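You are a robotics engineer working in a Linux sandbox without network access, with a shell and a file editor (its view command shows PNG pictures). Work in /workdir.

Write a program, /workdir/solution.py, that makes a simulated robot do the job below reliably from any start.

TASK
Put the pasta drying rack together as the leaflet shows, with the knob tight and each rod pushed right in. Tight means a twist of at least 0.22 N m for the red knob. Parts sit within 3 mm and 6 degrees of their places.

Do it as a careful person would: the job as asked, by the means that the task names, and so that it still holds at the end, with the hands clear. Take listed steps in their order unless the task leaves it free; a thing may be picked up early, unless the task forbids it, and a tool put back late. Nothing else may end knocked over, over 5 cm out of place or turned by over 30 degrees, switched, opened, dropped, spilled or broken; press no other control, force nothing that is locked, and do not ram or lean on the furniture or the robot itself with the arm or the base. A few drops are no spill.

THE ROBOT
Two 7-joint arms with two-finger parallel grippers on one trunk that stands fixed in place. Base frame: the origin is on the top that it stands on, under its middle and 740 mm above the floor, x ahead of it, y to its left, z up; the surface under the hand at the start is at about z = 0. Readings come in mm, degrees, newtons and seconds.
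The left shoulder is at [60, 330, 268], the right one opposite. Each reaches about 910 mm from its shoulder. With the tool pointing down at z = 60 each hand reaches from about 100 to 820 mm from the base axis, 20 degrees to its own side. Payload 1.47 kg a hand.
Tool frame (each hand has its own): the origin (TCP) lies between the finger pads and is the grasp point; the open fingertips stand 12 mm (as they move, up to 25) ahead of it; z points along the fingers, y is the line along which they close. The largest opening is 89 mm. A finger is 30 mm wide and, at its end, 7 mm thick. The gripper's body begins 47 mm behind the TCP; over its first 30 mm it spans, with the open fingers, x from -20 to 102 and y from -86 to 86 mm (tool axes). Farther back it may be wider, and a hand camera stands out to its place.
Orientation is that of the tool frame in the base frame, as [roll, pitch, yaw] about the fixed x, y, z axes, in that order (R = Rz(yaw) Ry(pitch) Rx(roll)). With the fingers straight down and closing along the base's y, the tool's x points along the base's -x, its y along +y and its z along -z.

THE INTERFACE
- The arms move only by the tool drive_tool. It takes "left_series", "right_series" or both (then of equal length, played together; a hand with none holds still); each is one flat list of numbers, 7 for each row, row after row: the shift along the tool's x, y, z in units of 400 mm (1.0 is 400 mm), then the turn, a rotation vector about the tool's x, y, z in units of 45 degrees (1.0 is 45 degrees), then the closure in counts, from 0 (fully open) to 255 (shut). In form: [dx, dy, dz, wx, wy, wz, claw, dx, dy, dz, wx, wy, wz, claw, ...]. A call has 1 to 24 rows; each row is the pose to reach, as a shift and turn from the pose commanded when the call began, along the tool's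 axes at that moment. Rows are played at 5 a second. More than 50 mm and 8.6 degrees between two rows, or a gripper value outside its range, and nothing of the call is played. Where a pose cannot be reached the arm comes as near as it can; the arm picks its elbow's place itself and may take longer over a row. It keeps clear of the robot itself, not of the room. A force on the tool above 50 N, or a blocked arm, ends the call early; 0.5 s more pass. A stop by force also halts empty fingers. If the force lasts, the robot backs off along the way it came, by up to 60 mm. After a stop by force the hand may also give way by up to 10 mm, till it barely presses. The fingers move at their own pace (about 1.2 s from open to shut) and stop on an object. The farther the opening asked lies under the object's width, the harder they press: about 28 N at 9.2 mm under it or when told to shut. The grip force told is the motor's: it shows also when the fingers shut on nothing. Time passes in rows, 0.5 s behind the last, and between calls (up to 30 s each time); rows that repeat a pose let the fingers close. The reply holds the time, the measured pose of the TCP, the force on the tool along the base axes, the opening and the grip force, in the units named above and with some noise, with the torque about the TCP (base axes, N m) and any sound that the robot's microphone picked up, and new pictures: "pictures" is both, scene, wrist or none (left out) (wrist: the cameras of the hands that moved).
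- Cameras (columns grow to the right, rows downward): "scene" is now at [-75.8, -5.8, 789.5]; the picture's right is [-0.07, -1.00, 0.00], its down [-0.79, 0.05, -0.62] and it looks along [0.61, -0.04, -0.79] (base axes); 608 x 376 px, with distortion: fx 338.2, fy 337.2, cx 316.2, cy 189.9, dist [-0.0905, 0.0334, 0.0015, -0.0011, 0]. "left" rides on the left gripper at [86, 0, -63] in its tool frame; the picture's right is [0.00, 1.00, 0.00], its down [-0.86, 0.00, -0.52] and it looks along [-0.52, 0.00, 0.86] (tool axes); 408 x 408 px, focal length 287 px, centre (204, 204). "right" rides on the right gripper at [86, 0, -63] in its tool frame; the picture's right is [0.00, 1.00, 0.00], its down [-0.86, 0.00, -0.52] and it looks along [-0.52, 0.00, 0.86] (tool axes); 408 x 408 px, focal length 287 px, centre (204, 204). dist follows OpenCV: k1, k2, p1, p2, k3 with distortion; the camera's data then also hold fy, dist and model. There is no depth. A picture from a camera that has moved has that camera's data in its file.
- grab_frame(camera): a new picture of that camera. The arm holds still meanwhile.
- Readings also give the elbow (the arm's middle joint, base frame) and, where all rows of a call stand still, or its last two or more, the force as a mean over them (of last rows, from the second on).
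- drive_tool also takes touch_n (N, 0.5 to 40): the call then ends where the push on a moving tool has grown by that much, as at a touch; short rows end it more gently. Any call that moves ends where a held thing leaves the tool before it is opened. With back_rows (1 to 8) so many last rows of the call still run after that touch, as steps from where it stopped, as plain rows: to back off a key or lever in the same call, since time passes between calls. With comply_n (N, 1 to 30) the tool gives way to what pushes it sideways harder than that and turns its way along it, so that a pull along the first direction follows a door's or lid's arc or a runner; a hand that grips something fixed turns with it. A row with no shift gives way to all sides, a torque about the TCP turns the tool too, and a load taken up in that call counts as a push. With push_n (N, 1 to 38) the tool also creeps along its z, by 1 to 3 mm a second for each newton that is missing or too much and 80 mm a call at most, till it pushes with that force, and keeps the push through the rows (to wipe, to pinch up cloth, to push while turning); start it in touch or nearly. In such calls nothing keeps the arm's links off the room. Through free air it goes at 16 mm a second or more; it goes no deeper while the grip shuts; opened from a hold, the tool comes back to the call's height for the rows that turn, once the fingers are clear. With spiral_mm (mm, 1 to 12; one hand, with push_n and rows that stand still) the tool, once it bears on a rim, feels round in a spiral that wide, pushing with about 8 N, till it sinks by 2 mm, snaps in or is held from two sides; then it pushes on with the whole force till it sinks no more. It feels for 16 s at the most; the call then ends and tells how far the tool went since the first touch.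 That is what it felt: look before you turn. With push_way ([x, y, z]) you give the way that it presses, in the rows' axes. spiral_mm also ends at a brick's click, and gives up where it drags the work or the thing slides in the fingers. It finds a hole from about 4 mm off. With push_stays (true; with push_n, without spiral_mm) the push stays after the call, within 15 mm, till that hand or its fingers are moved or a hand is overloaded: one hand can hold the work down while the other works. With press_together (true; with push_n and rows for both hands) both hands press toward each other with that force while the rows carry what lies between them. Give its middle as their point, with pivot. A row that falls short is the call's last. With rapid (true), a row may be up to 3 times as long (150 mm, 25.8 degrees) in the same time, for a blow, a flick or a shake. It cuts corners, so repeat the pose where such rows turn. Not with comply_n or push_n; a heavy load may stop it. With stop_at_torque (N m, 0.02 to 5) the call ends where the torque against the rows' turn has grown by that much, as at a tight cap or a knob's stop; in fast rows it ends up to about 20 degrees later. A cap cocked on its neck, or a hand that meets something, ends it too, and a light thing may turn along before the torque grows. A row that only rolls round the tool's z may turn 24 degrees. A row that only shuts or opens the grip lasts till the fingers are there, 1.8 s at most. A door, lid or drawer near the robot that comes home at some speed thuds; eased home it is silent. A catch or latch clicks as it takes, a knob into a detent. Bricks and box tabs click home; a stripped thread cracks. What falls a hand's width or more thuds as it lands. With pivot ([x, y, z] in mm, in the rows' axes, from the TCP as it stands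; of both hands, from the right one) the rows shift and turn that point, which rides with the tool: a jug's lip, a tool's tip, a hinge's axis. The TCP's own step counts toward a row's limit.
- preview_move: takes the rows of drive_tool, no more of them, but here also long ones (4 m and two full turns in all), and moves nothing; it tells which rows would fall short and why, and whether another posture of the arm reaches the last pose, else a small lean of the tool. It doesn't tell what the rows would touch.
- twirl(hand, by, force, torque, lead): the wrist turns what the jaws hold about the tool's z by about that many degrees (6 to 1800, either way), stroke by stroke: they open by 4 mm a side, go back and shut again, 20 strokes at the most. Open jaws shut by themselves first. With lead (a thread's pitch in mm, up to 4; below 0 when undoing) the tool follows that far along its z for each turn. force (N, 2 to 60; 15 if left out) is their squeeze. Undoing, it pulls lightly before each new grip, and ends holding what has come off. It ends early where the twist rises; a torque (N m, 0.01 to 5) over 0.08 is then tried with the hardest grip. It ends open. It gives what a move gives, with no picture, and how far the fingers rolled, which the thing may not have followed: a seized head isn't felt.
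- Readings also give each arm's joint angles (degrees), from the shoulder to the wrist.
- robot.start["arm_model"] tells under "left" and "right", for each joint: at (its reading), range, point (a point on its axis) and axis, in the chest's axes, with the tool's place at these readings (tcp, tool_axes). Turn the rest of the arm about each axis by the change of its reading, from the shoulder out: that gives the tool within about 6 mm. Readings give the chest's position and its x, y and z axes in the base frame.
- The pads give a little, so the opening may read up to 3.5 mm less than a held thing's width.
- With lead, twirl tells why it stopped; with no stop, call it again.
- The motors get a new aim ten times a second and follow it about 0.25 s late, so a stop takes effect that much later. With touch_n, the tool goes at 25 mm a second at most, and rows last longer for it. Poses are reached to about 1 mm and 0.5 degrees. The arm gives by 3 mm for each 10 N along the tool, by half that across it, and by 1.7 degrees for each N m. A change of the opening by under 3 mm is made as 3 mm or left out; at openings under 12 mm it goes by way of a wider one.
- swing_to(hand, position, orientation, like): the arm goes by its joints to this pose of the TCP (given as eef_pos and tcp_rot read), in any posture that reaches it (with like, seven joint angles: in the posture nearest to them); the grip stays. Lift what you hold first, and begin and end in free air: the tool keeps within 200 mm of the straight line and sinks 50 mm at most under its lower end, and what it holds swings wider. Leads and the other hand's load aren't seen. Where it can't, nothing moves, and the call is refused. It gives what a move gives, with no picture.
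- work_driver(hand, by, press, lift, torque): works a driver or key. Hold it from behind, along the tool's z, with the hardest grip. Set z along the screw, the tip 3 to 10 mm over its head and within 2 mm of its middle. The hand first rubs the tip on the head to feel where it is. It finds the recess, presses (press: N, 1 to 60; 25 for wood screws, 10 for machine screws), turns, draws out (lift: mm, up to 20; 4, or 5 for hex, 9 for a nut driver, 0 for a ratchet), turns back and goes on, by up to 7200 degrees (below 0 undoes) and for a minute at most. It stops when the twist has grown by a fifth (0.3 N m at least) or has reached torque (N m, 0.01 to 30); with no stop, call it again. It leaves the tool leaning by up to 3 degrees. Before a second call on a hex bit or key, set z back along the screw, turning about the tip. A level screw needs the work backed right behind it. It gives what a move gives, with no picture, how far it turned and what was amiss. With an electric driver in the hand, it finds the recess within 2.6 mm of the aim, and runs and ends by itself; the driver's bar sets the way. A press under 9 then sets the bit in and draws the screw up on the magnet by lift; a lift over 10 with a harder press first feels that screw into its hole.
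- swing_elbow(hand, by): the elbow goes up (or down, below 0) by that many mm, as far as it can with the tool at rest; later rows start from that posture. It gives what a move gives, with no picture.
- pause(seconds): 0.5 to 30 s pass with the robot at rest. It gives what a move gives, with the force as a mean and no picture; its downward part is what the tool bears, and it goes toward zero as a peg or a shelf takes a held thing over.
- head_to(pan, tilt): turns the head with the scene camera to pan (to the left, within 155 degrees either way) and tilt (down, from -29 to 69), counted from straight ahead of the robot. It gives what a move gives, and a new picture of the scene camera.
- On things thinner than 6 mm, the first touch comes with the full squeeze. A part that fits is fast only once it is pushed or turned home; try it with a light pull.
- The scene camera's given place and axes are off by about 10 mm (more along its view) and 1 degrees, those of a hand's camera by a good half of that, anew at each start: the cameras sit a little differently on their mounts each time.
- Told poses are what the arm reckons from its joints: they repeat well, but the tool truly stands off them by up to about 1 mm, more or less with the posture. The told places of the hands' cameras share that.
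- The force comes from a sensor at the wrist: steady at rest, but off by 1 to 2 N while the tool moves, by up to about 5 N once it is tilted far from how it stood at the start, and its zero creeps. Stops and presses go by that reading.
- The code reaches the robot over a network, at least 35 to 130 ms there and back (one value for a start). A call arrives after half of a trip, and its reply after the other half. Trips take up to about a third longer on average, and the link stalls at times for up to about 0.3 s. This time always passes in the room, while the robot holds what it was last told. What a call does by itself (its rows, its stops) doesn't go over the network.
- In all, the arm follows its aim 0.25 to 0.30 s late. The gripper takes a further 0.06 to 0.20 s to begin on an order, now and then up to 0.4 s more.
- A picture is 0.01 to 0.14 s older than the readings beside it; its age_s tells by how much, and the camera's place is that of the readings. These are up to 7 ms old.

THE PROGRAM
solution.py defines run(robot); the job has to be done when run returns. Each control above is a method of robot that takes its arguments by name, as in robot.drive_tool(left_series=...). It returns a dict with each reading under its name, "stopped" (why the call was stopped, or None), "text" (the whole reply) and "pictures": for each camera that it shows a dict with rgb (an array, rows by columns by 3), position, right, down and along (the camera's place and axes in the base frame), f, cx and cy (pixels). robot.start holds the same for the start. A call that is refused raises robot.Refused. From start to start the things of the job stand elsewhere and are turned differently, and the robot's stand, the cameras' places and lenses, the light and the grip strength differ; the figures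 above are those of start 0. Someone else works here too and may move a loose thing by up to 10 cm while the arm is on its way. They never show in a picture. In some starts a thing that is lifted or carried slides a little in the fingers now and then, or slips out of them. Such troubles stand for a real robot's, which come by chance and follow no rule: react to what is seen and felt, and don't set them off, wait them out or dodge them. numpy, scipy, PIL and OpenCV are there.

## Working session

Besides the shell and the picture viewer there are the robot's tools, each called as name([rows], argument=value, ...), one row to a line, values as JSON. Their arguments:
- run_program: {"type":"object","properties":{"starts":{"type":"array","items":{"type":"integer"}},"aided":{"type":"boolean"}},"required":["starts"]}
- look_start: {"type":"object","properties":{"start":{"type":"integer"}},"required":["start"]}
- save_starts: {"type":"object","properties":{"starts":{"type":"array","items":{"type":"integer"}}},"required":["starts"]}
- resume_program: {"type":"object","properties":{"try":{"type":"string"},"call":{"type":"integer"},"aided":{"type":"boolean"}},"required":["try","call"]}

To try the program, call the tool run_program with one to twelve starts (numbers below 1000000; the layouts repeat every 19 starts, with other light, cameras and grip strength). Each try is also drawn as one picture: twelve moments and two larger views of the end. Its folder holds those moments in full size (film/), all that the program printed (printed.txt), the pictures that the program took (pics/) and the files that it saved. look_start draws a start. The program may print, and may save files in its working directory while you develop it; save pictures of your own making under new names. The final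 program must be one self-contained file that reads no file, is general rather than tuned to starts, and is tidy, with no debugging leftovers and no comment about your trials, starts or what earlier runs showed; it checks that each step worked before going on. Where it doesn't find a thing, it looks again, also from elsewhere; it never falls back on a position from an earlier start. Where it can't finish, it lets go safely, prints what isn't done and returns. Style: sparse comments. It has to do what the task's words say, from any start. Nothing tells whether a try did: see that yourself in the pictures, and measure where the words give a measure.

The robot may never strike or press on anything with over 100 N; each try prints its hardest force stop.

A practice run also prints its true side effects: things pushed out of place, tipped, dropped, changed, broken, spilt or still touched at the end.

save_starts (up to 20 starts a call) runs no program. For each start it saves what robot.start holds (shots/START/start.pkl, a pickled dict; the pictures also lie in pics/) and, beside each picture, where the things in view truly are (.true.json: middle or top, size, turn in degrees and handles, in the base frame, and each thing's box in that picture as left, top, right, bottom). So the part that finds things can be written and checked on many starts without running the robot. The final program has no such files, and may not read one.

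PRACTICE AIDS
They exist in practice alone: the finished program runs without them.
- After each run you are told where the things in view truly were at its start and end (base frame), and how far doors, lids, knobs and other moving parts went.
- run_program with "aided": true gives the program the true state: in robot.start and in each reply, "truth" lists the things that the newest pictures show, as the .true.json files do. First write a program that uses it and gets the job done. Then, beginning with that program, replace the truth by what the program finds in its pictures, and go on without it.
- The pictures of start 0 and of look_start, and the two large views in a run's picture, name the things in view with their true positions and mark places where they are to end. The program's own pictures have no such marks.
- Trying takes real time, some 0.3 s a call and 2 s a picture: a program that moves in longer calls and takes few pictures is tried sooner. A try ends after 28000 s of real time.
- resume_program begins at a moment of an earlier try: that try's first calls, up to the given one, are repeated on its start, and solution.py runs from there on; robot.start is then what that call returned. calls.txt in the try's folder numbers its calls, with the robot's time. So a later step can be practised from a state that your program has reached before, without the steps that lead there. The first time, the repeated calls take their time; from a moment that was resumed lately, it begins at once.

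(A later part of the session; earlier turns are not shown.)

```bash
cd /workdir; cat src/f_parts.py src/g_grasp.py src/h_survey.py
```

```text
# ---------------------------------------------------------------- finding the parts

class Part(Body):
    """A part of the rack. Its rests are the ways it may lie: (pose on the floor, period of yaw, doubt in its lean).

    It looks the same when turned by one of its twins, or turned over by one of its flips."""

    def __init__(self, name, shape, colour, rests, twins, grasps, flips=()):
        super().__init__(name, shape)
        self.colour, self.rests, self.twins, self.grasps = colour, rests, twins, grasps
        self.flips = [np.eye(4), *flips]
        self.play = self.origin = self.held_width = None


def resting(shape, R=np.eye(4), period=360, lean_doubt=1.0, lift=0.0):
    skin = apply(R, shape.skin)
    return shift(*-apply(R, shape.middle)[:2], lift - skin[:, 2].min()) @ R, period, lean_doubt


def spins(n):
    return [turn(EZ, 360 * k / n) for k in range(n)]


def make_parts():
    side, parts = turn(EY, 90), []
    for name in ('notched foot', 'arched foot'):
        s = foot_shape(name == 'notched foot')
        rests = [resting(s, period=180), resting(s, period=180, lean_doubt=4, lift=4)]
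        parts.append(Part(name, s, 'pale', rests, spins(2), foot_grasps()))
    s = post_shape()
    rests = [resting(s, side, lift=9), resting(s, side, lean_doubt=3)]
    parts.append(Part('post', s, 'pale', rests, spins(4), post_grasps()))
    for name, first_bore in FIRST_BORE.items():
        s = hub_shape(first_bore)
        rests = [resting(s, period=90, lean_doubt=10), resting(s, side, lean_doubt=8), resting(s, turn(EY, 180), 90, 10)]
        parts.append(Part(name, s, name[:4], rests, spins(4), hub_grasps()))
    s = collar_shape()
    rests = [resting(s, period=90, lean_doubt=3), resting(s, turn(EY, 30), lean_doubt=10),
             resting(s, turn(EY, 30) @ turn(EZ, 45), lean_doubt=10), resting(s, side, 180, 20)]
    parts.append(Part('collar', s, 'red', rests, spins(4), collar_grasps(), [shift(z=COLLAR_H) @ turn(EX, 180)]))
    s = washer_shape()
    rests = [resting(s, period=1, lift=8), resting(s, period=1, lean_doubt=8)]
    parts.append(Part('washer', s, 'pale', rests, spins(12), washer_grasps()))
    s = knob_shape()
    rests = [resting(s, period=1, lean_doubt=2), resting(s, turn(EY, 70), lean_doubt=12), resting(s, turn(EY, 180), 1, 15)]
    parts.append(Part('knob', s, 'red', rests, spins(12), knob_grasps()))
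    s = rod_shape()
    rests = [resting(s, side, 180, lift=12), resting(s, side, 180, 3)]
    parts += [Part(f'rod {k + 1}', s, 'pale', rests, spins(12), rod_grasps(), [turn(EX, 180)]) for k in range(8)]
    return parts


def colour_of(views, body, scenery):
    tints = [tint for tint in (view.tint(body, scenery) for view in views) if tint is not None]
    if not tints:
        return None
    red, yellow, light = np.median(tints, 0)
    return 'red' if red - yellow > 0.2 else 'dark' if light < -0.34 and red - yellow > -0.1 else 'pale'


def best_views(views, body, scenery, n):
    """The views that show most of the body, and largest."""
    middle = apply(body.T, body.shape.middle)
    worth = [view.edges(body, scenery)[2].sum() / np.linalg.norm(view.camera[:3, 3] - middle) for view in views]
    return [views[k] for k in np.argsort(worth)[::-1][:n] if worth[k] > 0.3 * max(worth)]


def overlaps(body, others):
    points = apply(body.T, body.shape.middle + 0.6 * (body.shape.skin[::7] - body.shape.middle))
    for other in others:
        if other is not body and not other.hand:
            local = apply(inv(other.T), points)
            inside = sum((local @ faces[:, :3].T - faces[:, 3]).max(1) < 0 for faces in other.shape.solids)
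            if (inside > 0).mean() > 0.3:
                return True
    return False


def search(part, views, ground, scenery, slack=(0.7, 0.12), keep=8, sure=0.74, least=0.6):
    """Looks for the part all over the ground. Sets its pose and returns the support, or 0 if it isn't there."""
    old, best, others = part.T, (least, None), [b for b in scenery if b is not part]
    for rest, period, lean_doubt in part.rests:
        for _, part.T in ground.scan(part.shape, rest, period, keep):
            near = best_views(views, part, others, 3)
            if overlaps(part, others) or colour_of(near, part, others) != part.colour:
                continue
            slide = 2 + lean_doubt / 4
            doubt = (slide, slide, slide, lean_doubt, lean_doubt, 3 + lean_doubt)
            score = locate(near, part, doubt, others, [slack] * len(near), int(200 * lean_doubt))
            if score > best[0] and not overlaps(part, others):
                best = score, part.T
            if best[0] > sure:
                break
        if best[0] > sure:
            break
    part.T = old if best[1] is None else best[1]
    return 0 if best[1] is None else best[0]
# ---------------------------------------------------------------- grasps

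Grasp = namedtuple('Grasp', 'T width opening cost')


def grip(point, yaw, pitch, beyond, width, opening, cost=0.0):
    """A grasp with the fingertips beyond a point of the part. The camera's side heads along yaw and is raised by pitch."""
    T = shift(*point) @ turn(EZ, yaw) @ turn(EY, -pitch) @ turn(EX, 180) @ shift(z=beyond - finger_tip(width))
    return Grasp(T, width, opening, cost)


def pinch(point, yaw, pitch, below, width, opening, cost=0.0):
    """A grip from above whose lowest corners end `below` the point."""
    beyond = (below - 15 * abs(np.sin(np.radians(pitch)))) / np.cos(np.radians(pitch))
    return grip(point, yaw, pitch, beyond, width, opening, cost + abs(pitch) / 12)


def foot_grasps():
    """Beside the notch, with the camera over the hole."""
    return [pinch((44 * k, 0, 12), 90 + 90 * k, pitch, 8, 44, 62) for k in (1, -1) for pitch in (0, 15, -15, 30, -30)]


def post_grasps():
    """Across two flats of the shaft, slanted so that the post can be stood up."""
    grasps = []
    for yaw in range(0, 360, 90):
        for slant, cost in ((45, 0), (55, 0.3), (65, 1), (80, 3), (100, 5), (120, 6)):
            for k in (1, -1):
                T = shift(z=POST_SHOULDER + 32) @ turn(EZ, yaw) @ turn(EY, -k * slant) @ turn(EX, 180) @ shift(z=-14)
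                grasps.append(Grasp(T, 15.2, 36, cost + (k < 0)))
    return grasps


def hub_grasps():
    grasps = [pinch((0, 0, 32), yaw, 0, 5, 34, 56) for yaw in range(0, 360, 15)]
    for yaw in range(0, 360, 30):
        grasps += [pinch((0, 0, 13), yaw, pitch, 9, 72, OPEN, 4) for pitch in (0, 25, -25, 45, -45)]
    return grasps


def collar_grasps():
    return [pinch((0, 0, 8), yaw, pitch, 5, 34, 56) for yaw in range(0, 360, 15) for pitch in (0, 15, -15, 30, -30, 45)]


def washer_grasps():
    return [pinch((0, 0, 0), yaw, pitch, below, 34, 52) for yaw in range(0, 360, 30) for pitch, below in ((0, 3), (15, 5.5), (-15, 5.5), (30, 6))]


def knob_grasps():
    return [pinch((0, 0, 20), yaw, pitch, 9, 34, 56, 4 * (pitch != 0)) for yaw in range(0, 360, 30) for pitch in (0, 25, -25)]


def rod_grasps():
    """For a rod that lies with its x down: on the half that stays outside, short of the rail."""
    ways = ((0, 0, 0), (0, -20, -1.5), (180, 45, -1), (180, 60, -2))
    grasps = [pinch((16 - abs(pitch) / 5, 0, 0), yaw, pitch, 9 + abs(pitch) / 20, 10, 26, cost) for yaw, pitch, cost in ways]
    return [g._replace(T=turn(EY, -90) @ g.T) for g in grasps]


# The other hand's holds on the rack, in the post's frame: on the pale hub's rim, or over knob, washer and boss.
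SIDE_HOLDS = [grip((0, 0, POST_SHOULDER + 13), yaw, pitch, 14, 72, OPEN, cost)
              for yaw in range(0, 360, 20) for pitch, cost in ((85, 0), (70, 0.3), (-85, 0), (-70, 0.3))]
TOP_HOLDS = [pinch((0, 0, 258), yaw, pitch, 15, 34, 56, -abs(pitch) / 15) for yaw in range(0, 360, 30) for pitch in (0, 25, -25, -45)]
# ---------------------------------------------------------------- the survey

def around(azimuth):
    return [azimuth + d for d in (0, 20, -20, 45, -45)]


class Survey(Cell):
    """Finds the things on the table and calibrates the hands' cameras on them."""

    def __init__(self, robot):
        super().__init__(robot)
        self.parts = {part.name: part for part in make_parts()}
        self.rods = [part for part in self.parts.values() if part.name.startswith('rod')]
        self.leaflet, self.trays = Body('leaflet', leaflet_shape()), []

    @property
    def area(self):
        """Corners of the table's stretch in front of the leaflet."""
        return apply(self.leaflet.T, [(x, y, 0) for x in (-40, 480) for y in (-640, 640)])

    @property
    def ahead(self):
        return heading(self.leaflet.T[:3, 0])

    def add(self, body):
        if body not in self.bodies:
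            self.bodies.append(body)

    def look_at(self, arm, target, distance, azimuths, tilts):
        """A picture of the target from the first azimuth and tilt, or as near to them as the arm gets."""
        ways = [(a, t) for a in azimuths for t in tilts]
        costs = [abs(wrap(a - azimuths[0])) / 40 + abs(t - tilts[0]) / 15 for a, t in ways]
        options = arm.postures([[gaze(target, distance, a, t)] for a, t in ways], costs, arm.room(other=[]), 20)
        try:
            arm.make_room(options)
            arm.follow(options)
        except Failed:
            return []
        return [self.look(arm.hand)]

    def find_leaflet(self):
        for pan, tilt in ((0, 57), (0, 66), (-25, 57), (25, 57)):
            view = self.view(self.call('head_to', pan=pan, tilt=tilt)['pictures']['scene'])
            found = []
            for _, self.leaflet.T in Ground([view], [(-100, -500), (800, 500)], 8).scan(self.leaflet.shape, np.eye(4), 360, 4):
                found.append((locate([view], self.leaflet, (12, 12, 1, 0.1, 0.1, 2), [], [(8, 1)], 600), self.leaflet.T))
            score, self.leaflet.T = max(found, key=lambda f: f[0])
            note('leaflet', round(score, 2), self.leaflet.T[:3, 3])  #DEV
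            if score > 0.6:
                return self.add(self.leaflet)
        raise Failed('the leaflet was not found')

    def overview(self, arm, across, from_behind):
        target = apply(self.leaflet.T, (250 if from_behind else 200, across, 0))
        tilts = (8, 20, -5, -20) if from_behind else (15, 30, 45)
        return self.look_at(arm, target, 400, around(self.ahead + 180 * from_behind), tilts)

    def calibrate(self, views):
        """Takes pictures of the notched foot from several sides and corrects the cameras' mounts by them."""
        foot, close = self.parts['notched foot'], []
        for view in views[::-1]:
            if search(foot, [view], Ground([view], self.area, 3, [self.leaflet]), [self.leaflet], (6, 0.5), 3):
                break
        else:
            return None
        self.add(foot)
        for arm in self.arms.values():
            for distance, azimuth, tilts in ((300, 0, (30, 45)), (220, 90, (45, 30, 55)), (270, 180, (30, 15, 45, 0))):
                close += self.look_at(arm, foot.T[:3, 3], distance, around(self.ahead - arm.chain.side * azimuth), tilts)
        rough, starts = foot.T, []
        for view in close:
            foot.T = rough
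            locate([view], foot, (7, 7, 5, 0.5, 0.5, 1), self.bodies, tries=2000)
            starts.append(rough @ inv(foot.T) @ view.camera)
        foot.T, mounts = rough, dict(self.mounts)
        flat = {foot: upright(*rough[:2, 3], 0, heading(rough[:3, 0]))}
        fit(close, {foot: (8, 8, 0.7, 0.1, 0.1, 3)}, self.bodies, [(0.4, 0.08)] * len(close), (3, 2, 2, 2), flat, mounts, starts)
        good = [view.hand for view in close if support([view], foot, self.bodies)[0] > 0.45]
        note('calibration', [round(support([view], foot, self.bodies)[0], 2) for view in close])  #DEV
        if len(good) < len(close) or min(good.count(hand) for hand in HANDS) < 2:
            return None
        self.mounts = mounts
        for view in views:
            view.camera = view.tools[view.hand] @ mounts[view.hand]
        return close

    def find_trays(self, views):
        found = []
        for _, T in Ground(views, self.area, 6, [self.leaflet]).scan(tray_shape(), np.eye(4), 180, 5):
            tray = Body('tray', tray_shape(), T)
            found.append((locate(views, tray, (5, 5, 0.5, 0.1, 0.1, 1.5), [self.leaflet], tries=400), tray))
        self.trays = [tray for score, tray in sorted(found, key=lambda f: -f[0])[:2] if score > 0.65]
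        self.bodies += self.trays

    def find_row(self, views):
        """Finds the rods' rails, then a rod in each of their slots."""
        row = Body('row', row_shape())
        row.T = Ground(views, self.area, 4, [self.leaflet]).scan(row.shape, np.eye(4), 180, 1)[0][1]
        if locate(views, row, (4, 4, 0.5, 0.1, 0.1, 1), [], tries=400) < 0.4:
            return
        slots = []
        for y in np.r_[ROD_ROW[0] - 38, ROD_ROW, ROD_ROW[-1] + 38]:
            rod = Body('rod', self.rods[0].shape, row.T @ shift(0, y, 27) @ turn(EY, 90))
            near = best_views(views, rod, self.bodies, 3)
            slots.append((locate(near, rod, (3, 3, 0.5, 0.3, 0.3, 0.7), self.bodies, tries=300), rod.T))
        first = int(np.argmax([sum(score for score, _ in slots[k:k + 8]) for k in range(3)]))
        note('slots', [round(score, 2) for score, _ in slots])  #DEV
        self.add(Body('rails', props_shape((-42, 42), 4.5, 145, 29), row.T @ shift(y=38 * (first - 1))))
        for rod, (score, T) in zip(self.rods, slots[first:]):
            if score > 0.45:
                rod.T = T
                self.add(rod)

    def find_parts(self, views):
        grounds = {cell: Ground(views, self.area, cell, [self.leaflet], self.trays) for cell in (2, 3)}
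        for part in self.parts.values():
            if part not in self.bodies and part not in self.rods:
                score = search(part, views, grounds[3 if part.shape.radius > 100 else 2], self.bodies)
                note(part.name, round(score, 2))  #DEV
                if score:
                    self.add(part)

    def add_props(self):
        """The cradle and the pedestal stay behind on the tray when their parts are taken."""
        post, washer = self.parts['post'], self.parts['washer']
        if post.T[2, 3] > 31:
            self.add(Body('cradle', props_shape((50, 133), 6, 21, 38), upright(*post.T[:2, 3], 0, heading(post.T[:3, 2]))))
        if washer.T[2, 3] > 15:
            self.add(Body('pedestal', props_shape((0,), 6, 6, 18), upright(*washer.T[:2, 3], 0)))

    def survey(self):
        self.find_leaflet()
        views = [view for across in (300, 0) for arm in self.arms.values() for view in self.overview(arm, arm.chain.side * across, False)]
        for _ in range(3):
            close = self.calibrate(views)
            if close:
                break
            views += [view for arm in self.arms.values() for view in self.overview(arm, 0, False)]
        else:
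            raise Failed('the cameras could not be calibrated on the notched foot')
        views += close + [view for arm in self.arms.values() for view in self.overview(arm, arm.chain.side * 300, True)]
        self.find_trays(views)
        self.find_row(views)
        self.find_parts(views)
        doubts = {body: (2, 2, 1.5, 1, 1, 1.5) for body in self.bodies if body in self.parts.values() and body not in self.rods}
        doubts.update({tray: (2, 2, 0.5, 0.05, 0.05, 0.5) for tray in self.trays})
        fit(views, doubts, self.bodies, [(0.4, 0.08)] * len(views), (2, 2), mounts=self.mounts)
        locate(best_views(views, self.leaflet, [], 4), self.leaflet, (8, 8, 0.5, 0.1, 0.1, 1), [], tries=600)
        for part in self.parts.values():
            if part not in self.bodies:
                self.find_again(part)
        self.add_props()

    def find_again(self, part):
        """Looks for a part round its last known place, then all over the table."""
        spots = [] if part.T is None else [(apply(part.at(self.tools), part.shape.middle) * [1, 1, 0], 330)]
        spots += [(apply(self.leaflet.T, (x, y, 0)), 330) for x in (300, 100) for y in (-150, 150, -420, 420)]
        part.hand, views = None, []
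        self.bodies = [body for body in self.bodies if body is not part]
        for spot, distance in spots:
            arm = min(self.arms.values(), key=lambda a: np.linalg.norm(a.chain.shoulder - spot) + 500 * (a.load is not None))
            outward = heading(spot - arm.chain.shoulder)
            views += self.look_at(arm, spot, distance, around(outward), (20, 35, 50))
            views += self.look_at(arm, spot, distance, around(outward + 180), (15, 0, -15, -30))
            reach = np.array([spot - 260, spot + 260])
            if views and search(part, views, Ground(views, reach, 2, self.bodies, self.trays), self.bodies):
                return self.add(part)
        raise Failed(f'the {part.name} was not found')
```

```bash
cd /workdir; cat src/i_handle.py src/j_build.py
```

```text
# ---------------------------------------------------------------- taking and placing

HOVER = 65.0
IN_HAND = (1.5, 0.5, 1.5, 1.0, 2.5, 1.5)
Way = namedtuple('Way', 'cost grasp track lying')


class Handler(Survey):
    """Takes parts, carries them and feels them into their places."""

    @property
    def rack(self):
        """The mounted parts but for the rods, each after its base."""
        return [part for part in self.parts.values() if part.seat is not None and part not in self.rods]

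    def reach_costs(self, arm, part, grasps, seats, away):
        """For each grasp, the least cost of holding the part at one of the seats and away from it."""
        tools = [seat @ g.T for g in grasps for seat in seats]
        room = arm.room(gripper_balls(grasps[0].width + 8, grasps[0].width), [part], [])
        costs = np.full(len(grasps), np.inf)
        for cost, k, _ in arm.postures([[shift(*away) @ T, T] for T in tools], np.zeros(len(tools)), room, 1.0, 0)[::-1]:
            costs[k // len(seats)] = cost
        return costs

    def ways_to_take(self, arm, part, seats, away):
        """The ways of taking the part so that it can be brought to a seat, best first."""
        ways = []
        for kind in {(g.opening, g.width) for g in part.grasps}:
            picks = [(g, part.T @ flip) for g in part.grasps for flip in part.flips]
            picks = [(g, T) for g, T in picks if (g.opening, g.width) == kind and (T @ g.T)[2, 2] < -0.3]
            if not picks:
                continue
            routes = [[T @ g.T @ shift(z=-HOVER), T @ g.T, shift(z=40) @ T @ g.T] for g, T in picks]
            options = arm.postures(routes, [g.cost for g, _ in picks], arm.room(gripper_balls(*kind), [part], []), 1.0, 0.5)
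            numbers = list(dict.fromkeys(k for _, k, _ in options))[:40]
            if numbers:
                later = dict(zip(numbers, self.reach_costs(arm, part, [picks[k][0] for k in numbers], seats, away)))
                ways += [Way(cost + later[k], picks[k][0], track, picks[k][1]) for cost, k, track in options if later.get(k, np.inf) < np.inf]
        return sorted(ways, key=lambda way: way.cost)

    def take(self, choices, seats, away):
        """Picks up a part by the best of the choices (arm, part). Returns the arm."""
        for arm, part in choices:
            if arm.load is part:
                return arm
        plans = [(arm, part, self.ways_to_take(arm, part, seats, away)) for arm, part in choices]
        plans = [plan for plan in plans if plan[2]]
        if not plans:
            raise Failed(f'the {choices[0][1].name} cannot be reached')
        arm, part, ways = min(plans, key=lambda p: p[2][0].cost + np.linalg.norm(p[0].chain.shoulder - p[1].T[:3, 3]) / 100)
        arm.make_room(ways)
        arm.open_to(ways[0].grasp.opening)
        cost, grasp, _, part.T = arm.follow(ways)
        if grasp.opening != ways[0].grasp.opening:
            arm.open_to(grasp.opening)
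        before = part.T  #DEV
        score = locate([self.look(arm.hand)], part, (1.5, 1.5, 0.6, 1, 1, 2), self.bodies, tries=600)
        note(f'take {part.name}: {arm.hand} cost {cost:.1f} w{grasp.width} tilt {180 - lean(arm.T):.0f} seen {score:.2f}', gap(part.T, before))  #DEV
        if score < 0.5:
            raise Lost(part)
        goal = part.T @ grasp.T
        arm.drive(goal @ shift(z=-45))
        if arm.drive(goal, 5, touch_n=5):
            note('touched on the way', gap(arm.T, goal))  #DEV
            arm.drive(goal @ shift(z=-HOVER))
            raise Lost(part)
        arm.open_to(0)
        part.origin, part.T, part.hand, part.held_width = part.T, inv(arm.T) @ part.T, arm.hand, grasp.width
        arm.check_hold()
        arm.slide(40 * EZ, 10)
        before = part.T  #DEV
        score = locate([self.look(arm.hand)], part, IN_HAND, self.bodies, tries=1000)
        note(f' width {arm.width} in hand {score:.2f}', gap(part.T, before), 'force', arm.force)  #DEV
        return arm

    def bring(self, arm, seats, heights):
        """Carries the part to above the seat that suits the arm best. Returns that seat's number and the postures."""
        routes = [[shift(z=z) @ seat @ inv(arm.load.T) for z in heights] for seat in seats]
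        room = arm.room(gripper_balls(arm.width + 8, arm.width), other=[])
        options = arm.postures(routes, np.zeros(len(routes)), room, -1.0)
        arm.make_room(options)
        return arm.follow(options)[1:]

    def put_down(self, arm, places):
        part = arm.load
        place = places[self.bring(arm, places, (45, 0))[0]]
        locate([self.look(arm.hand)], part, IN_HAND, self.bodies, tries=1000)
        if not arm.drive(shift(z=12) @ place @ inv(part.T), 6, touch_n=5):
            arm.slide(-18 * EZ, 2, touch_n=3)
        note(' put down', gap(part.at(self.tools), place))  #DEV
        arm.let_go()

    def blurs(self, arm, poses, track, spot, axis):
        """For each pose of this arm: how unsure its picture and the other hand's would leave the load's offset from the axis."""
        holder, across = arm.other, np.eye(3) - np.outer(axis, axis)
        groups = [holder.load], [b for b in self.rack if np.linalg.norm(apply(b.T, b.shape.middle) - spot) < b.shape.radius + 50]
        tools = {**self.tools, holder.hand: holder.chain.tcp(track[1])[0]}

        def sharpness(hand, T):
            sight = Sight(HAND_LENS, T @ HAND_CAMERA, hand, {**tools, hand: T}, *self.screens(hand, {**tools, hand: T}, False))
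            return np.array([sum(sight.sharpness(b, self.bodies, spot) for b in group) for group in groups])

        own = sharpness(holder.hand, tools[holder.hand]) + 0.2 * np.eye(3)
        return [np.trace(across @ np.linalg.inv(own + sharpness(arm.hand, T)).sum(0)) for T in poses]

    def watch(self, arm, spot, track):
        """Brings this arm's camera to where it best shows the other's load over the spot."""
        ways = [(d, a, t, roll) for d in (180, 250) for a in range(0, 360, 20) for t in (30, 50, 70, 85) for roll in (0, 180)]
        poses = [gaze(spot, *way) for way in ways]
        arm.open_to(OPEN)
        options = arm.postures([[T] for T in poses], np.zeros(len(ways)), arm.room(other=track), 10, 0.3)[:250]
        numbers = list({option[1] for option in options})
        blur = dict(zip(numbers, self.blurs(arm, [poses[k] for k in numbers], track, spot, EZ)))
        _, k, _ = arm.follow(sorted(options, key=lambda option: option[0] + 4 * np.log(blur[option[1]])))
        note(f' watch {ways[k]} blur {np.sqrt(blur[k]):.2f}')  #DEV

    def both(self, arm):
        return [self.look(arm.hand), self.look(arm.other.hand)]

    def measure(self, views, extra=None):
        """Fits the rack, and any extra bodies (body: doubt), to the views. Returns the supports."""
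        foot = self.rack[0]
        doubts = {**{part: part.play for part in self.rack}, **(extra or {})}
        slacks = [(0.25, 0.08)] + [(1.0, 0.15)] * (len(views) - 1)
        before = {b: b.T for b in doubts}  #DEV
        found = fit(views, doubts, self.bodies, slacks, (4, 3, 2, 2), {foot: upright(*foot.T[:3, 3], heading(foot.T[:3, 0]))})
        for rod in self.rods:
            if rod.base and rod not in doubts:
                rod.T = rod.base.T @ rod.seat
        note('  ', ' '.join(f'{b.name[:4]} {found[b]:.2f}' for b in doubts), *[gap(b.T, before[b]) for b in (self.rack[-1], *(extra or ()))][:2])  #DEV
        return found

    def line_up(self, arm, goal):
        """Brings the held part to the pose that `goal` gives for the rack as last seen, looking again after each move."""
        part, views = arm.load, self.both(arm)
        locate(views, part, IN_HAND, self.bodies, tries=1000)
        self.measure(views, {part: IN_HAND})
        for _ in range(4):
            arm.drive(goal() @ inv(part.T), 10)
            self.measure(self.both(arm), {part: IN_HAND})
            if apart(goal(), part.at(self.tools))[0] < 1.5:
                break

    def feel_in(self, arm, mouth, point, depth, fit_within):
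        """Dabs the held part round the pose where it begins to engage, along its z, till it sinks in by the depth."""
        goal, out = mouth @ inv(arm.load.T), mouth[:3, 2]
        point = apply(arm.load.T, point)
        places = np.mgrid[-3:3.1:0.2, -3:3.1:0.2].reshape(2, -1).T @ mouth[:3, :2].T
        belief = 1 / (1 + (places ** 2).sum(1) / 1.5) ** 2
        near = np.exp(-((places[:, None] - places) ** 2).sum(2) / 0.4)
        scale = fit_within / 0.6
        for _ in range(8):
            arm.settle(shift(*(scale * places[(near @ belief).argmax()] + 3 * out)) @ goal, out, point, fit_within / 2)
            if not arm.slide(-(3 + depth) * out, 1.4, touch_n=3):
                return True
            missed = apply(arm.T, point) - apply(goal, point)
            note('  dab', missed, arm.force)  #DEV
            belief *= 1 - 0.9 * np.exp(-(np.cross(places - missed / scale, out) ** 2).sum(1) ** 2 / 0.2)
            arm.slide(max(3 - missed @ out, 3) * out)
        return False

    def team_up(self, arm, options, holds, costs, skip, sweeps=(0,)):
        """The arm goes to its best option that leaves the other a hold on the rack, and that one takes hold.

        The arm's wrist may roll by the sweeps. Returns the option's number."""
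        aide, post, plans = arm.other, self.parts['post'], []
        routes = [[post.T @ g.T @ shift(z=-HOVER), post.T @ g.T] for g in holds]
        tool = gripper_balls(holds[0].opening, holds[0].width)
        for cost, k, track in options:
            if len(plans) < 8 and sum(plan[1] == k for plan in plans) < 2:
                taken = [q + sweep * np.eye(7)[6] for q in track for sweep in sweeps]
                helps = aide.postures(routes, costs, aide.room(tool, skip, taken), 5, 0.3)
                if helps:
                    plans.append((cost + helps[0][0], k, track, helps))
        plans.sort(key=lambda plan: plan[0])
        arm.make_room(plans)
        cost, k, _, helps = arm.follow(plans)
        aide.open_to(holds[0].opening)
        hold = holds[aide.follow(helps)[1]]
        note(f' team {cost:.1f}', arm.T[:3, 2], 'aide', aide.T[:3, 2], f'{heading(aide.T[:3, 0]):.0f}')  #DEV
        self.measure(self.both(aide))
        stopped = aide.drive(post.T @ hold.T, 5, touch_n=4)
        if not stopped:
            aide.settle(post.T @ hold.T, -aide.T[:3, 2], within=0.5)
            aide.open_to(0)
        note(' hold', stopped, aide.width, aide.force)  #DEV
        if stopped or abs(aide.width - hold.width) > 4:
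            raise Lost(self.rack[0])
        return k
# ---------------------------------------------------------------- the leaflet's steps

# Heights over the seat: where the part is clear of the rack, where its hole or tenon engages, where it is let go.
# The play is how far it may sit off its seat.
Fit = namedtuple('Fit', 'part base seat clear entry drop play')
LOOSE = (0.35, 0.35, 0.3, 0.2, 0.2, 2.5)
STACK = [
    Fit('arched foot', 'notched foot', turn(EZ, 90), 12, 12, 0, (0.5, 0.5, 0.2, 0.1, 0.1, 1)),
    Fit('post', 'arched foot', shift(z=1), 23, 23, 0, (0.4, 0.4, 0.3, 0.2, 0.2, 2.5)),
    Fit('pale hub', 'post', shift(z=160), 107.5, 91.3, 12, LOOSE),
    Fit('collar', 'post', shift(z=198), 69.5, 53.3, 2, LOOSE),
    Fit('dark hub', 'post', shift(z=214), 53.5, 37.3, 0, LOOSE),
    Fit('washer', 'post', shift(z=252), 15.5, 15.5, 3.5, LOOSE),
    Fit('knob', 'post', shift(z=254.5), 13, 13, 5, (0.3, 0.3, 4, 0.5, 0.5, 3))]
BORES = [(hub, turn(EZ, first + 90 * k) @ shift(HUB_R - BORE_DEPTH + ROD_HALF, 0, BORE_Z) @ turn(EY, 90))
         for hub, first in FIRST_BORE.items() for k in (0, 2, 1, 3)]
DROOP = shift(z=-65) @ turn(EY, 2) @ shift(z=65)
TWIST = 0.3


class Builder(Handler):
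    """Puts the rack together."""

    def either_arm(self, part):
        return [(arm, part) for arm in self.arms.values()]

    def choose_site(self):
        """Where on the table the crossed feet have most room, near the middle of both arms' reach."""
        foot = self.parts['notched foot']
        things = [b for b in self.bodies if b is not foot and b not in self.trays]
        points = np.concatenate([apply(b.T, b.shape.skin) for b in things])
        tree = cKDTree(points[points[:, 2] < 60, :2])
        rim = np.array([(x, y, 0) for x in np.linspace(-110, 110, 9) for y in (-22, 0, 22)])
        rim = np.r_[rim, apply(turn(EZ, 90), rim)]
        centres = apply(self.leaflet.T, [(x, y, 0) for x in range(150, 270, 6) for y in range(-240, 240, 3)]) * [1, 1, 0]
        best = []
        for yaw in range(0, 90, 3):
            points = centres[:, None] + apply(turn(EZ, yaw), rim)
            free = tree.query(points[..., :2], distance_upper_bound=60)[0] - 15
            for tray in self.trays:
                free = np.minimum(free, (np.abs(apply(inv(tray.T), points)[..., :2]) - TRAY_HALF).max(-1))
            cost = 8 * np.exp(-free.min(1) / 6) + np.linalg.norm(centres - (475, 30, 0), axis=1) / 60
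            best.append((cost.min(), upright(*centres[cost.argmin()], yaw), free.min(1)[cost.argmin()]))
        note('site', min(best, key=lambda b: b[0])[1][:2, 3], heading(min(best, key=lambda b: b[0])[1][:3, 0]), min(best, key=lambda b: b[0])[2])  #DEV
        return min(best, key=lambda b: b[0])[1]

    def set_foot(self):
        foot, site = self.parts['notched foot'], self.choose_site()
        places = [site @ spin for spin in spins(4)]
        arm = self.take(self.either_arm(foot), places, 45 * EZ)
        self.put_down(arm, places)
        foot.T = upright(*foot.T[:2, 3], 0, heading(foot.T[:3, 0]))
        score = locate([self.look(arm.hand)], foot, (2, 2, 0.5, 0.05, 0.05, 2), self.bodies, tries=600)
        note(f' foot {score:.2f}', foot.T[:3, 3])  #DEV
        if score < 0.5:
            raise Lost(foot)
        foot.seat, foot.play = np.eye(4), (1.5, 1.5, 0.3, 0.05, 0.05, 1)

    def mate(self, step):
        """Sets a part on its base from above."""
        part, base = self.parts[step.part], self.parts[step.base]
        seats = [step.seat @ twin for twin in part.twins]
        arm = self.take(self.either_arm(part), [shift(z=step.drop) @ base.T @ s for s in seats], (step.clear + 40 - step.drop) * EZ)
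        k, track = self.bring(arm, [base.T @ s for s in seats], (step.clear + 40, step.clear + 6, step.drop))

        def lifted(height):
            return shift(z=height) @ base.T @ seats[k]

        self.watch(arm.other, apply(base.T @ step.seat, (0, 0, step.entry + 5)), track)
        for _ in range(3):
            self.line_up(arm, lambda: lifted(step.clear + 6))
            if self.feel_in(arm, lifted(step.entry), (0, 0, 0), 3.5, 0.6):
                break
            arm.drive(lifted(step.clear + 6) @ inv(part.T), 10)
        else:
            raise Failed(f'the {part.name} does not go on')
        stopped = arm.slide((step.drop + 2 - step.entry) * EZ, 2.5, touch_n=4)
        note(' down', bool(stopped), gap(part.at(self.tools), lifted(0)), arm.force)  #DEV
        part.base, part.seat, part.play = base, seats[k], step.play
        arm.let_go()
        if step.part != 'knob':
            part.T = lifted(0)
        self.measure(self.both(arm), {part: (1, 1, 3, 2, 2, 3)})
        note(' off', gap(inv(base.T) @ part.T, seats[k]))  #DEV

    def tighten(self):
        """One hand holds the pale hub while the other screws the knob down."""
        knob, post = self.parts['knob'], self.parts['post']
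        arm = min(self.arms.values(), key=lambda a: np.linalg.norm(a.chain.shoulder - knob.T[:3, 3]) + 100 * (a.hand == 'left'))

        def tools():
            centred = post.T @ shift(z=(inv(post.T) @ knob.T)[2, 3])
            return [centred @ pinch((0, 0, 20), yaw, 0, 9, 34, 46).T for yaw in range(0, 360, 20)]

        arm.open_to(56)
        options = arm.postures([[T @ shift(z=-HOVER), T] for T in tools()], np.zeros(18), arm.room(skip=self.rack, other=[]), 5, 0.3)
        options.sort(key=lambda option: option[0] + abs(option[2][0][6]) / 40)
        k = self.team_up(arm, options, SIDE_HOLDS, [g.cost for g in SIDE_HOLDS], [self.parts['pale hub']], range(0, 360, 30))
        self.measure(self.both(arm))
        arm.drive(tools()[k], 5, touch_n=4)
        arm.settle(tools()[k], EZ)
        arm.open_to(46)
        top = arm.T[2, 3]
        for _ in range(10):
            reply = self.call('twirl', hand=arm.hand, by=900, force=15, torque=TWIST, lead=1.0)
            note(' twirl', reply['stopped'], reply.get('fingers rolled'), reply.get('strokes'), f'{top - arm.T[2, 3]:.1f}', arm.width, arm.force, arm.read('ft_torque'))  #DEV
            if 'rose to the torque' in (reply['stopped'] or ''):
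                break
        else:
            raise Failed('the knob does not get tight')
        arm.claw = int(255 * (1 - arm.width / OPEN))
        arm.let_go()
        knob.T = post.T @ knob.seat
        self.measure(self.both(arm))
        note(' knob', gap(inv(post.T) @ knob.T, knob.seat))  #DEV
        knob.play = LOOSE
        arm.other.let_go(-HOVER * arm.other.T[:3, 2])

    def take_rod(self, seats, away):
        """The arm that is nearer to the rods leaves the other those it can reach."""
        loose = [rod for rod in self.rods if rod.seat is None]
        for arm in self.arms.values():
            if arm.load:
                return arm
        far = max(self.arms.values(), key=lambda a: np.linalg.norm(a.chain.shoulder - loose[0].T[:3, 3]))
        loose.sort(key=lambda rod: np.linalg.norm(far.chain.shoulder - rod.T[:3, 3]))
        return self.take([(far, loose[0]), (far.other, loose[-1])], seats, away)

    def fit_rod(self, hub_name, bore):
        """One hand holds the rack by its top while the other pushes a rod to the bottom of the bore."""
        hub, post = self.parts[hub_name], self.parts['post']
        seats, out = [bore @ spin for spin in spins(12)], (hub.T @ bore)[:3, 2]
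        arm = self.take_rod([hub.T @ s for s in seats], 55 * out)
        rod, aide = arm.load, arm.other
        tools = [hub.T @ s @ inv(rod.T) for s in seats]
        routes = [[shift(*55 * out) @ T, shift(*28 * out) @ T, T, T @ shift(z=-50)] for T in tools]
        options = arm.postures(routes, [1.5 * (1 + T[2, 2]) for T in tools], arm.room(gripper_balls(24, 10), other=[]), 5, 0.3)
        if not options:
            raise Failed('a bore cannot be reached')
        blurs = self.blurs(aide, [post.T @ g.T for g in TOP_HOLDS], options[0][2], apply(hub.T @ bore, (0, 0, -50)), out)
        mounted = [part for part in self.parts.values() if part.seat is not None]
        k = self.team_up(arm, options, TOP_HOLDS, [g.cost for g in TOP_HOLDS] + 2 * np.log(blurs), mounted + [rod])

        def drawn(length):
            return hub.T @ seats[k] @ shift(z=length)

        for _ in range(3):
            self.line_up(arm, lambda: drawn(BORE_DEPTH + 7))
            if self.feel_in(arm, drawn(BORE_DEPTH), (0, 0, -ROD_HALF), 11, 1.3):
                break
        else:
            raise Failed('a rod does not go in')
        stopped = arm.slide(-22 * out, 1.4, touch_n=4)
        note(' in', bool(stopped), (inv(drawn(0)) @ rod.at(self.tools))[:3, 3], arm.force @ out, aide.force @ out)  #DEV
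        arm.let_go()
        rod.base, rod.seat, rod.T = hub, bore @ DROOP, hub.T @ bore @ DROOP
        self.measure(self.both(arm), {rod: (1.5, 2, 3, 1.5, 1, 0.01)})
        note(' sits', gap(inv(hub.T @ bore) @ rod.T, np.eye(4)))  #DEV
        aide.let_go()

    def steps(self):
        yield 'finding the parts', self.survey, ()
        yield 'the notched foot', self.set_foot, ()
        for step in STACK:
            yield f'the {step.part}', self.mate, (step,)
        yield 'tightening the knob', self.tighten, ()
        for k, bore in enumerate(BORES):
            yield f'rod {k + 1}', self.fit_rod, bore

    def recover(self, part):
        for arm in self.arms.values():
            if not arm.load and arm.claw == 255:
                arm.let_go()
        self.find_again(part)

    def attempt(self, step, arguments):
        for _ in range(4):
            try:
                return step(*arguments)
            except Lost as lost:
                note('LOST', lost.args[0].name, self.state.get('stopped'))  #DEV
                self.recover(lost.args[0])
        raise Failed('too many mishaps')
```

```bash
cd /workdir; cat dev/go.py dev/rec.py dev/lib.py dev/build.py; ls runs/028_start11 runs/029_start11 | head -40
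```

```text
def run(robot):
    job = Builder(robot) if CP is None else restore(Builder, robot, CP)
    first = 0 if CP is None else job.done
    t0 = _time.time()
    try:
        for n, (name, step, arguments) in enumerate(job.steps()):
            if first <= n < LAST:
                note('==', n, name, f"t={job.state['t']:.0f} real={_time.time() - t0:.0f}")
                job.attempt(step, arguments)
                job.done = n + 1
                checkpoint(job, f'{n + 1:02d}')
        for arm in job.arms.values(): arm.park()
    except Exception as e:
        import traceback
        note(traceback.format_exc()); print('step', n, repr(e)); checkpoint(job, 'crash')

# ---- development recorder
import pickle as _pk, time as _time, base64 as _b64, zlib as _zl
np.set_printoptions(precision=2, suppress=True, linewidth=200)
def note(*a): print(f'[{_calls[0]} v{_count[0]}]', *a, file=open('notes.txt', 'a'))
_view = Cell.view
_count = [0]; _calls = [0]
def _rec_view(self, picture, hand=None):
    v = _view(self, picture, hand)
    v.number = _count[0]; _count[0] += 1
    _pk.dump(dict(picture=picture, hand=hand, state={k: x for k, x in self.state.items() if k not in ('pictures', 'text')}, mounts=dict(self.mounts),
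                  bodies=[(b.name, b.T, b.hand) for b in self.bodies]), open(f'v{v.number:03d}.pkl', 'wb'))
    return v
Cell.view = _rec_view
_call = Cell.call
def _rec_call(self, name, **k):
    _calls[0] += 1
    try: r = _call(self, name, **k)
    except self.robot.Refused as e:
        note('REFUSED', name, str(e)[:200]); raise
    open('log.txt', 'a').write(f"{_calls[0]} {name} {({a: b for a, b in k.items() if 'series' not in a})} v{_count[0]}\n{r['text']}\n")
    return r
Cell.call = _rec_call
_PROPS = {'leaflet': leaflet_shape, 'tray': tray_shape, 'rails': lambda: props_shape((-42, 42), 4.5, 145, 29),
          'cradle': lambda: props_shape((50, 133), 6, 21, 38), 'pedestal': lambda: props_shape((0,), 6, 6, 18)}
def _plain(x): return isinstance(x, (int, float, str, bool, np.ndarray, type(None))) or isinstance(x, (list, tuple)) and not hasattr(x, '_fields') and all(map(_plain, x))
def checkpoint(job, name):
    d = dict(calls=_calls[0], mounts=job.mounts, claws={h: a.claw for h, a in job.arms.items()},
             state={k: x for k, x in job.state.items() if k not in ('pictures', 'text', 'truth')},
             bodies=[(b.name, {k: x for k, x in vars(b).items() if _plain(x) and k not in ('rests', 'twins', 'grasps', 'flips')} | {'base': b.base and b.base.name}) for b in job.bodies],
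             extra={k: x for k, x in vars(job).items() if _plain(x) and k not in ('bodies', 'trays', 'rods')})
    _pk.dump(d, open(f'cp_{name}.pkl', 'wb'))
def restore(cls, robot, d):
    class R:
        start = {**d['state'], **robot.start}
        def __getattr__(s, k): return getattr(robot, k)
    job = cls(R()); job.mounts = d['mounts']; vars(job).update(d['extra']); _calls[0] = d['calls']
    for h, a in job.arms.items(): a.claw = d['claws'][h]
    for name, v in d['bodies']:
        b = job.parts.get(name) or (job.leaflet if name == 'leaflet' else Body(name, _PROPS[name]()))
        vars(b).update(v); job.bodies.append(b); b.base = job.parts.get(b.base)
        if name == 'tray': job.trays.append(b)
    return job
_N = {'post': 'rack post', 'collar': 'red collar', 'washer': 'brass washer', 'knob': 'red knob'}
def truth_of(job, name):
    return [t for t in job.state.get('truth', []) if t['name'] == ('drying rod' if name.startswith('rod') else _N.get(name, name))]
def guarded(job, f):
    try: f()
    except Exception:
        checkpoint(job, 'crash'); raise
"""from lib import *  : loads all of src into this namespace, with helpers for offline work"""
import glob, pickle, sys, json, time, os
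for _f in sorted(glob.glob('/workdir/src/[a-y]_*.py')):
    exec(compile(open(_f).read(), _f, 'exec'))
np.set_printoptions(precision=2, suppress=True, linewidth=200)
note = print
class FakeRobot:
    class Refused(Exception): pass
    def __init__(s, start): s.start = start
def shot(i): return pickle.load(open(f'/workdir/shots/{i}/start.pkl', 'rb'))
def truth(i):
    seen = {}
    for c in ['scene', 'left', 'right']:
        for t in json.load(open(f'/workdir/shots/{i}/pics/000_{c}.true.json'))['things']: seen[(t['name'], tuple(t['centre']))] = t
    return list(seen.values())
def paint(view, bodies, scenery=(), sc=2, camera=None):
    im = cv2.resize(np.ascontiguousarray(view.rgb[..., ::-1]), None, fx=sc, fy=sc, interpolation=cv2.INTER_CUBIC)
    for k, b in enumerate(bodies):
        P = view.edges(b, scenery, camera)[0]
        for p in (view.project(P, camera)[0] + .5) * sc - .5: cv2.circle(im, tuple(np.round(p * 8).astype(int)), 8, [(0, 255, 0), (255, 255, 0), (255, 0, 255), (0, 255, 255)][k % 4], -1, cv2.LINE_AA, 3)
    return im
def mosaic(ims, cols, out='/tmp/s.png'):
    h = max(i.shape[0] for i in ims); w = max(i.shape[1] for i in ims)
    W = np.zeros(((len(ims) + cols - 1) // cols * h, cols * w, 3), np.uint8)
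    for k, im in enumerate(ims): W[k // cols * h:k // cols * h + im.shape[0], k % cols * w:k % cols * w + im.shape[1]] = im
    cv2.imwrite(out, W)
def rundir(i):
    return sorted(d for d in glob.glob(f'/workdir/runs/00[678]_start{i}'))[-1]
def load(d, numbers=None, cell=None, start=None):
    """views recorded in a run folder"""
    out = []
    for f in sorted(glob.glob(d + '/v*.pkl')):
        n = int(f[-7:-4])
        if numbers is not None and n not in numbers: continue
        r = pickle.load(open(f, 'rb'))
        if cell is None:
            cell = Cell(FakeRobot(shot(int(d.split('start')[-1].split('_')[0].strip('/')) % 19) if start is None else start))
        cell.state.update(r['state']); cell.mounts.update(r['mounts'])
        v = cell.view(r['picture'], r['hand']); v.rec = r; v.number = n; out.append(v)
    return cell, out
def bgr(v): return np.ascontiguousarray(v.rgb[..., ::-1])
def run_truth(vs):
    seen = {}
    for v in vs:
        for t in v.rec['state'].get('truth', []): seen[(t['name'], tuple(t['centre']))] = t
    return list(seen.values())
def survey_data(i):
    c,vs=load(rundir(i)); m,T=pickle.load(open(f'/tmp/cal{i}.pkl','rb'))
    c.mounts.update(m)
    for v in vs[1:]: v.camera=v.tools[v.hand]@m[v.hand]
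    return c,vs,T
def ortho(v,xs,ys,z):
    P=np.dstack([*np.meshgrid(xs,ys,indexing='ij'),np.full((len(xs),len(ys)),z)])
    uv,ins=v.project(P)
    return cv2.remap(bgr(v),uv.astype(np.float32),None,cv2.INTER_CUBIC)*ins[...,None].astype(np.uint8)
def job_from(path, cls=None, start=None):
    """an offline job from a checkpoint"""
    ns = globals()
    if 'restore' not in ns:
        src = open('/workdir/dev/rec.py').read()
        exec(src[src.index('_PROPS ='):], ns); ns['_calls'] = [0]
    d = pickle.load(open(path, 'rb'))
    n = int(path.split('start')[-1].split('/')[0].split('_')[0]) % 19
    return restore(cls or Builder, FakeRobot({**shot(n), **d['state']}), d)
"""build.py main.py [checkpoint.pkl] -> solution.py ; build.py final"""
import sys, glob, base64, zlib, pickle
src = '\n\n'.join(open(f).read().rstrip('\n') + '\n' for f in sorted(glob.glob('/workdir/src/[a-z]_*.py')))
if sys.argv[1] == 'final':
    out = ''.join(l for l in src.splitlines(True) if not l.rstrip().endswith('#DEV'))
else:
    out = src + open('/workdir/dev/rec.py').read()
    if len(sys.argv) > 2:
        raw = open(sys.argv[2], 'rb').read(); print('resume at call', pickle.loads(raw)['calls'])
        out += f"CP = _pk.loads(_zl.decompress(_b64.b64decode({base64.b64encode(zlib.compress(raw))!r})))\n"
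    else: out += 'CP = None\n'
    import os
    out += f"LAST = {os.environ.get('LAST', 99)}\n" + open(sys.argv[1]).read()
compile(out, 'solution.py', 'exec')
open('/workdir/solution.py', 'w').write(out)
runs/028_start11:
calls.txt
film
film.png
log.txt
pics
printed.txt
solution.py
v000.pkl
v001.pkl
v002.pkl
v003.pkl
v004.pkl
v005.pkl

runs/029_start11:
calls.txt
film
film.png
log.txt
pics
printed.txt
solution.py
v000.pkl
v001.pkl
v002.pkl
v003.pkl
v004.pkl
v005.pkl
```

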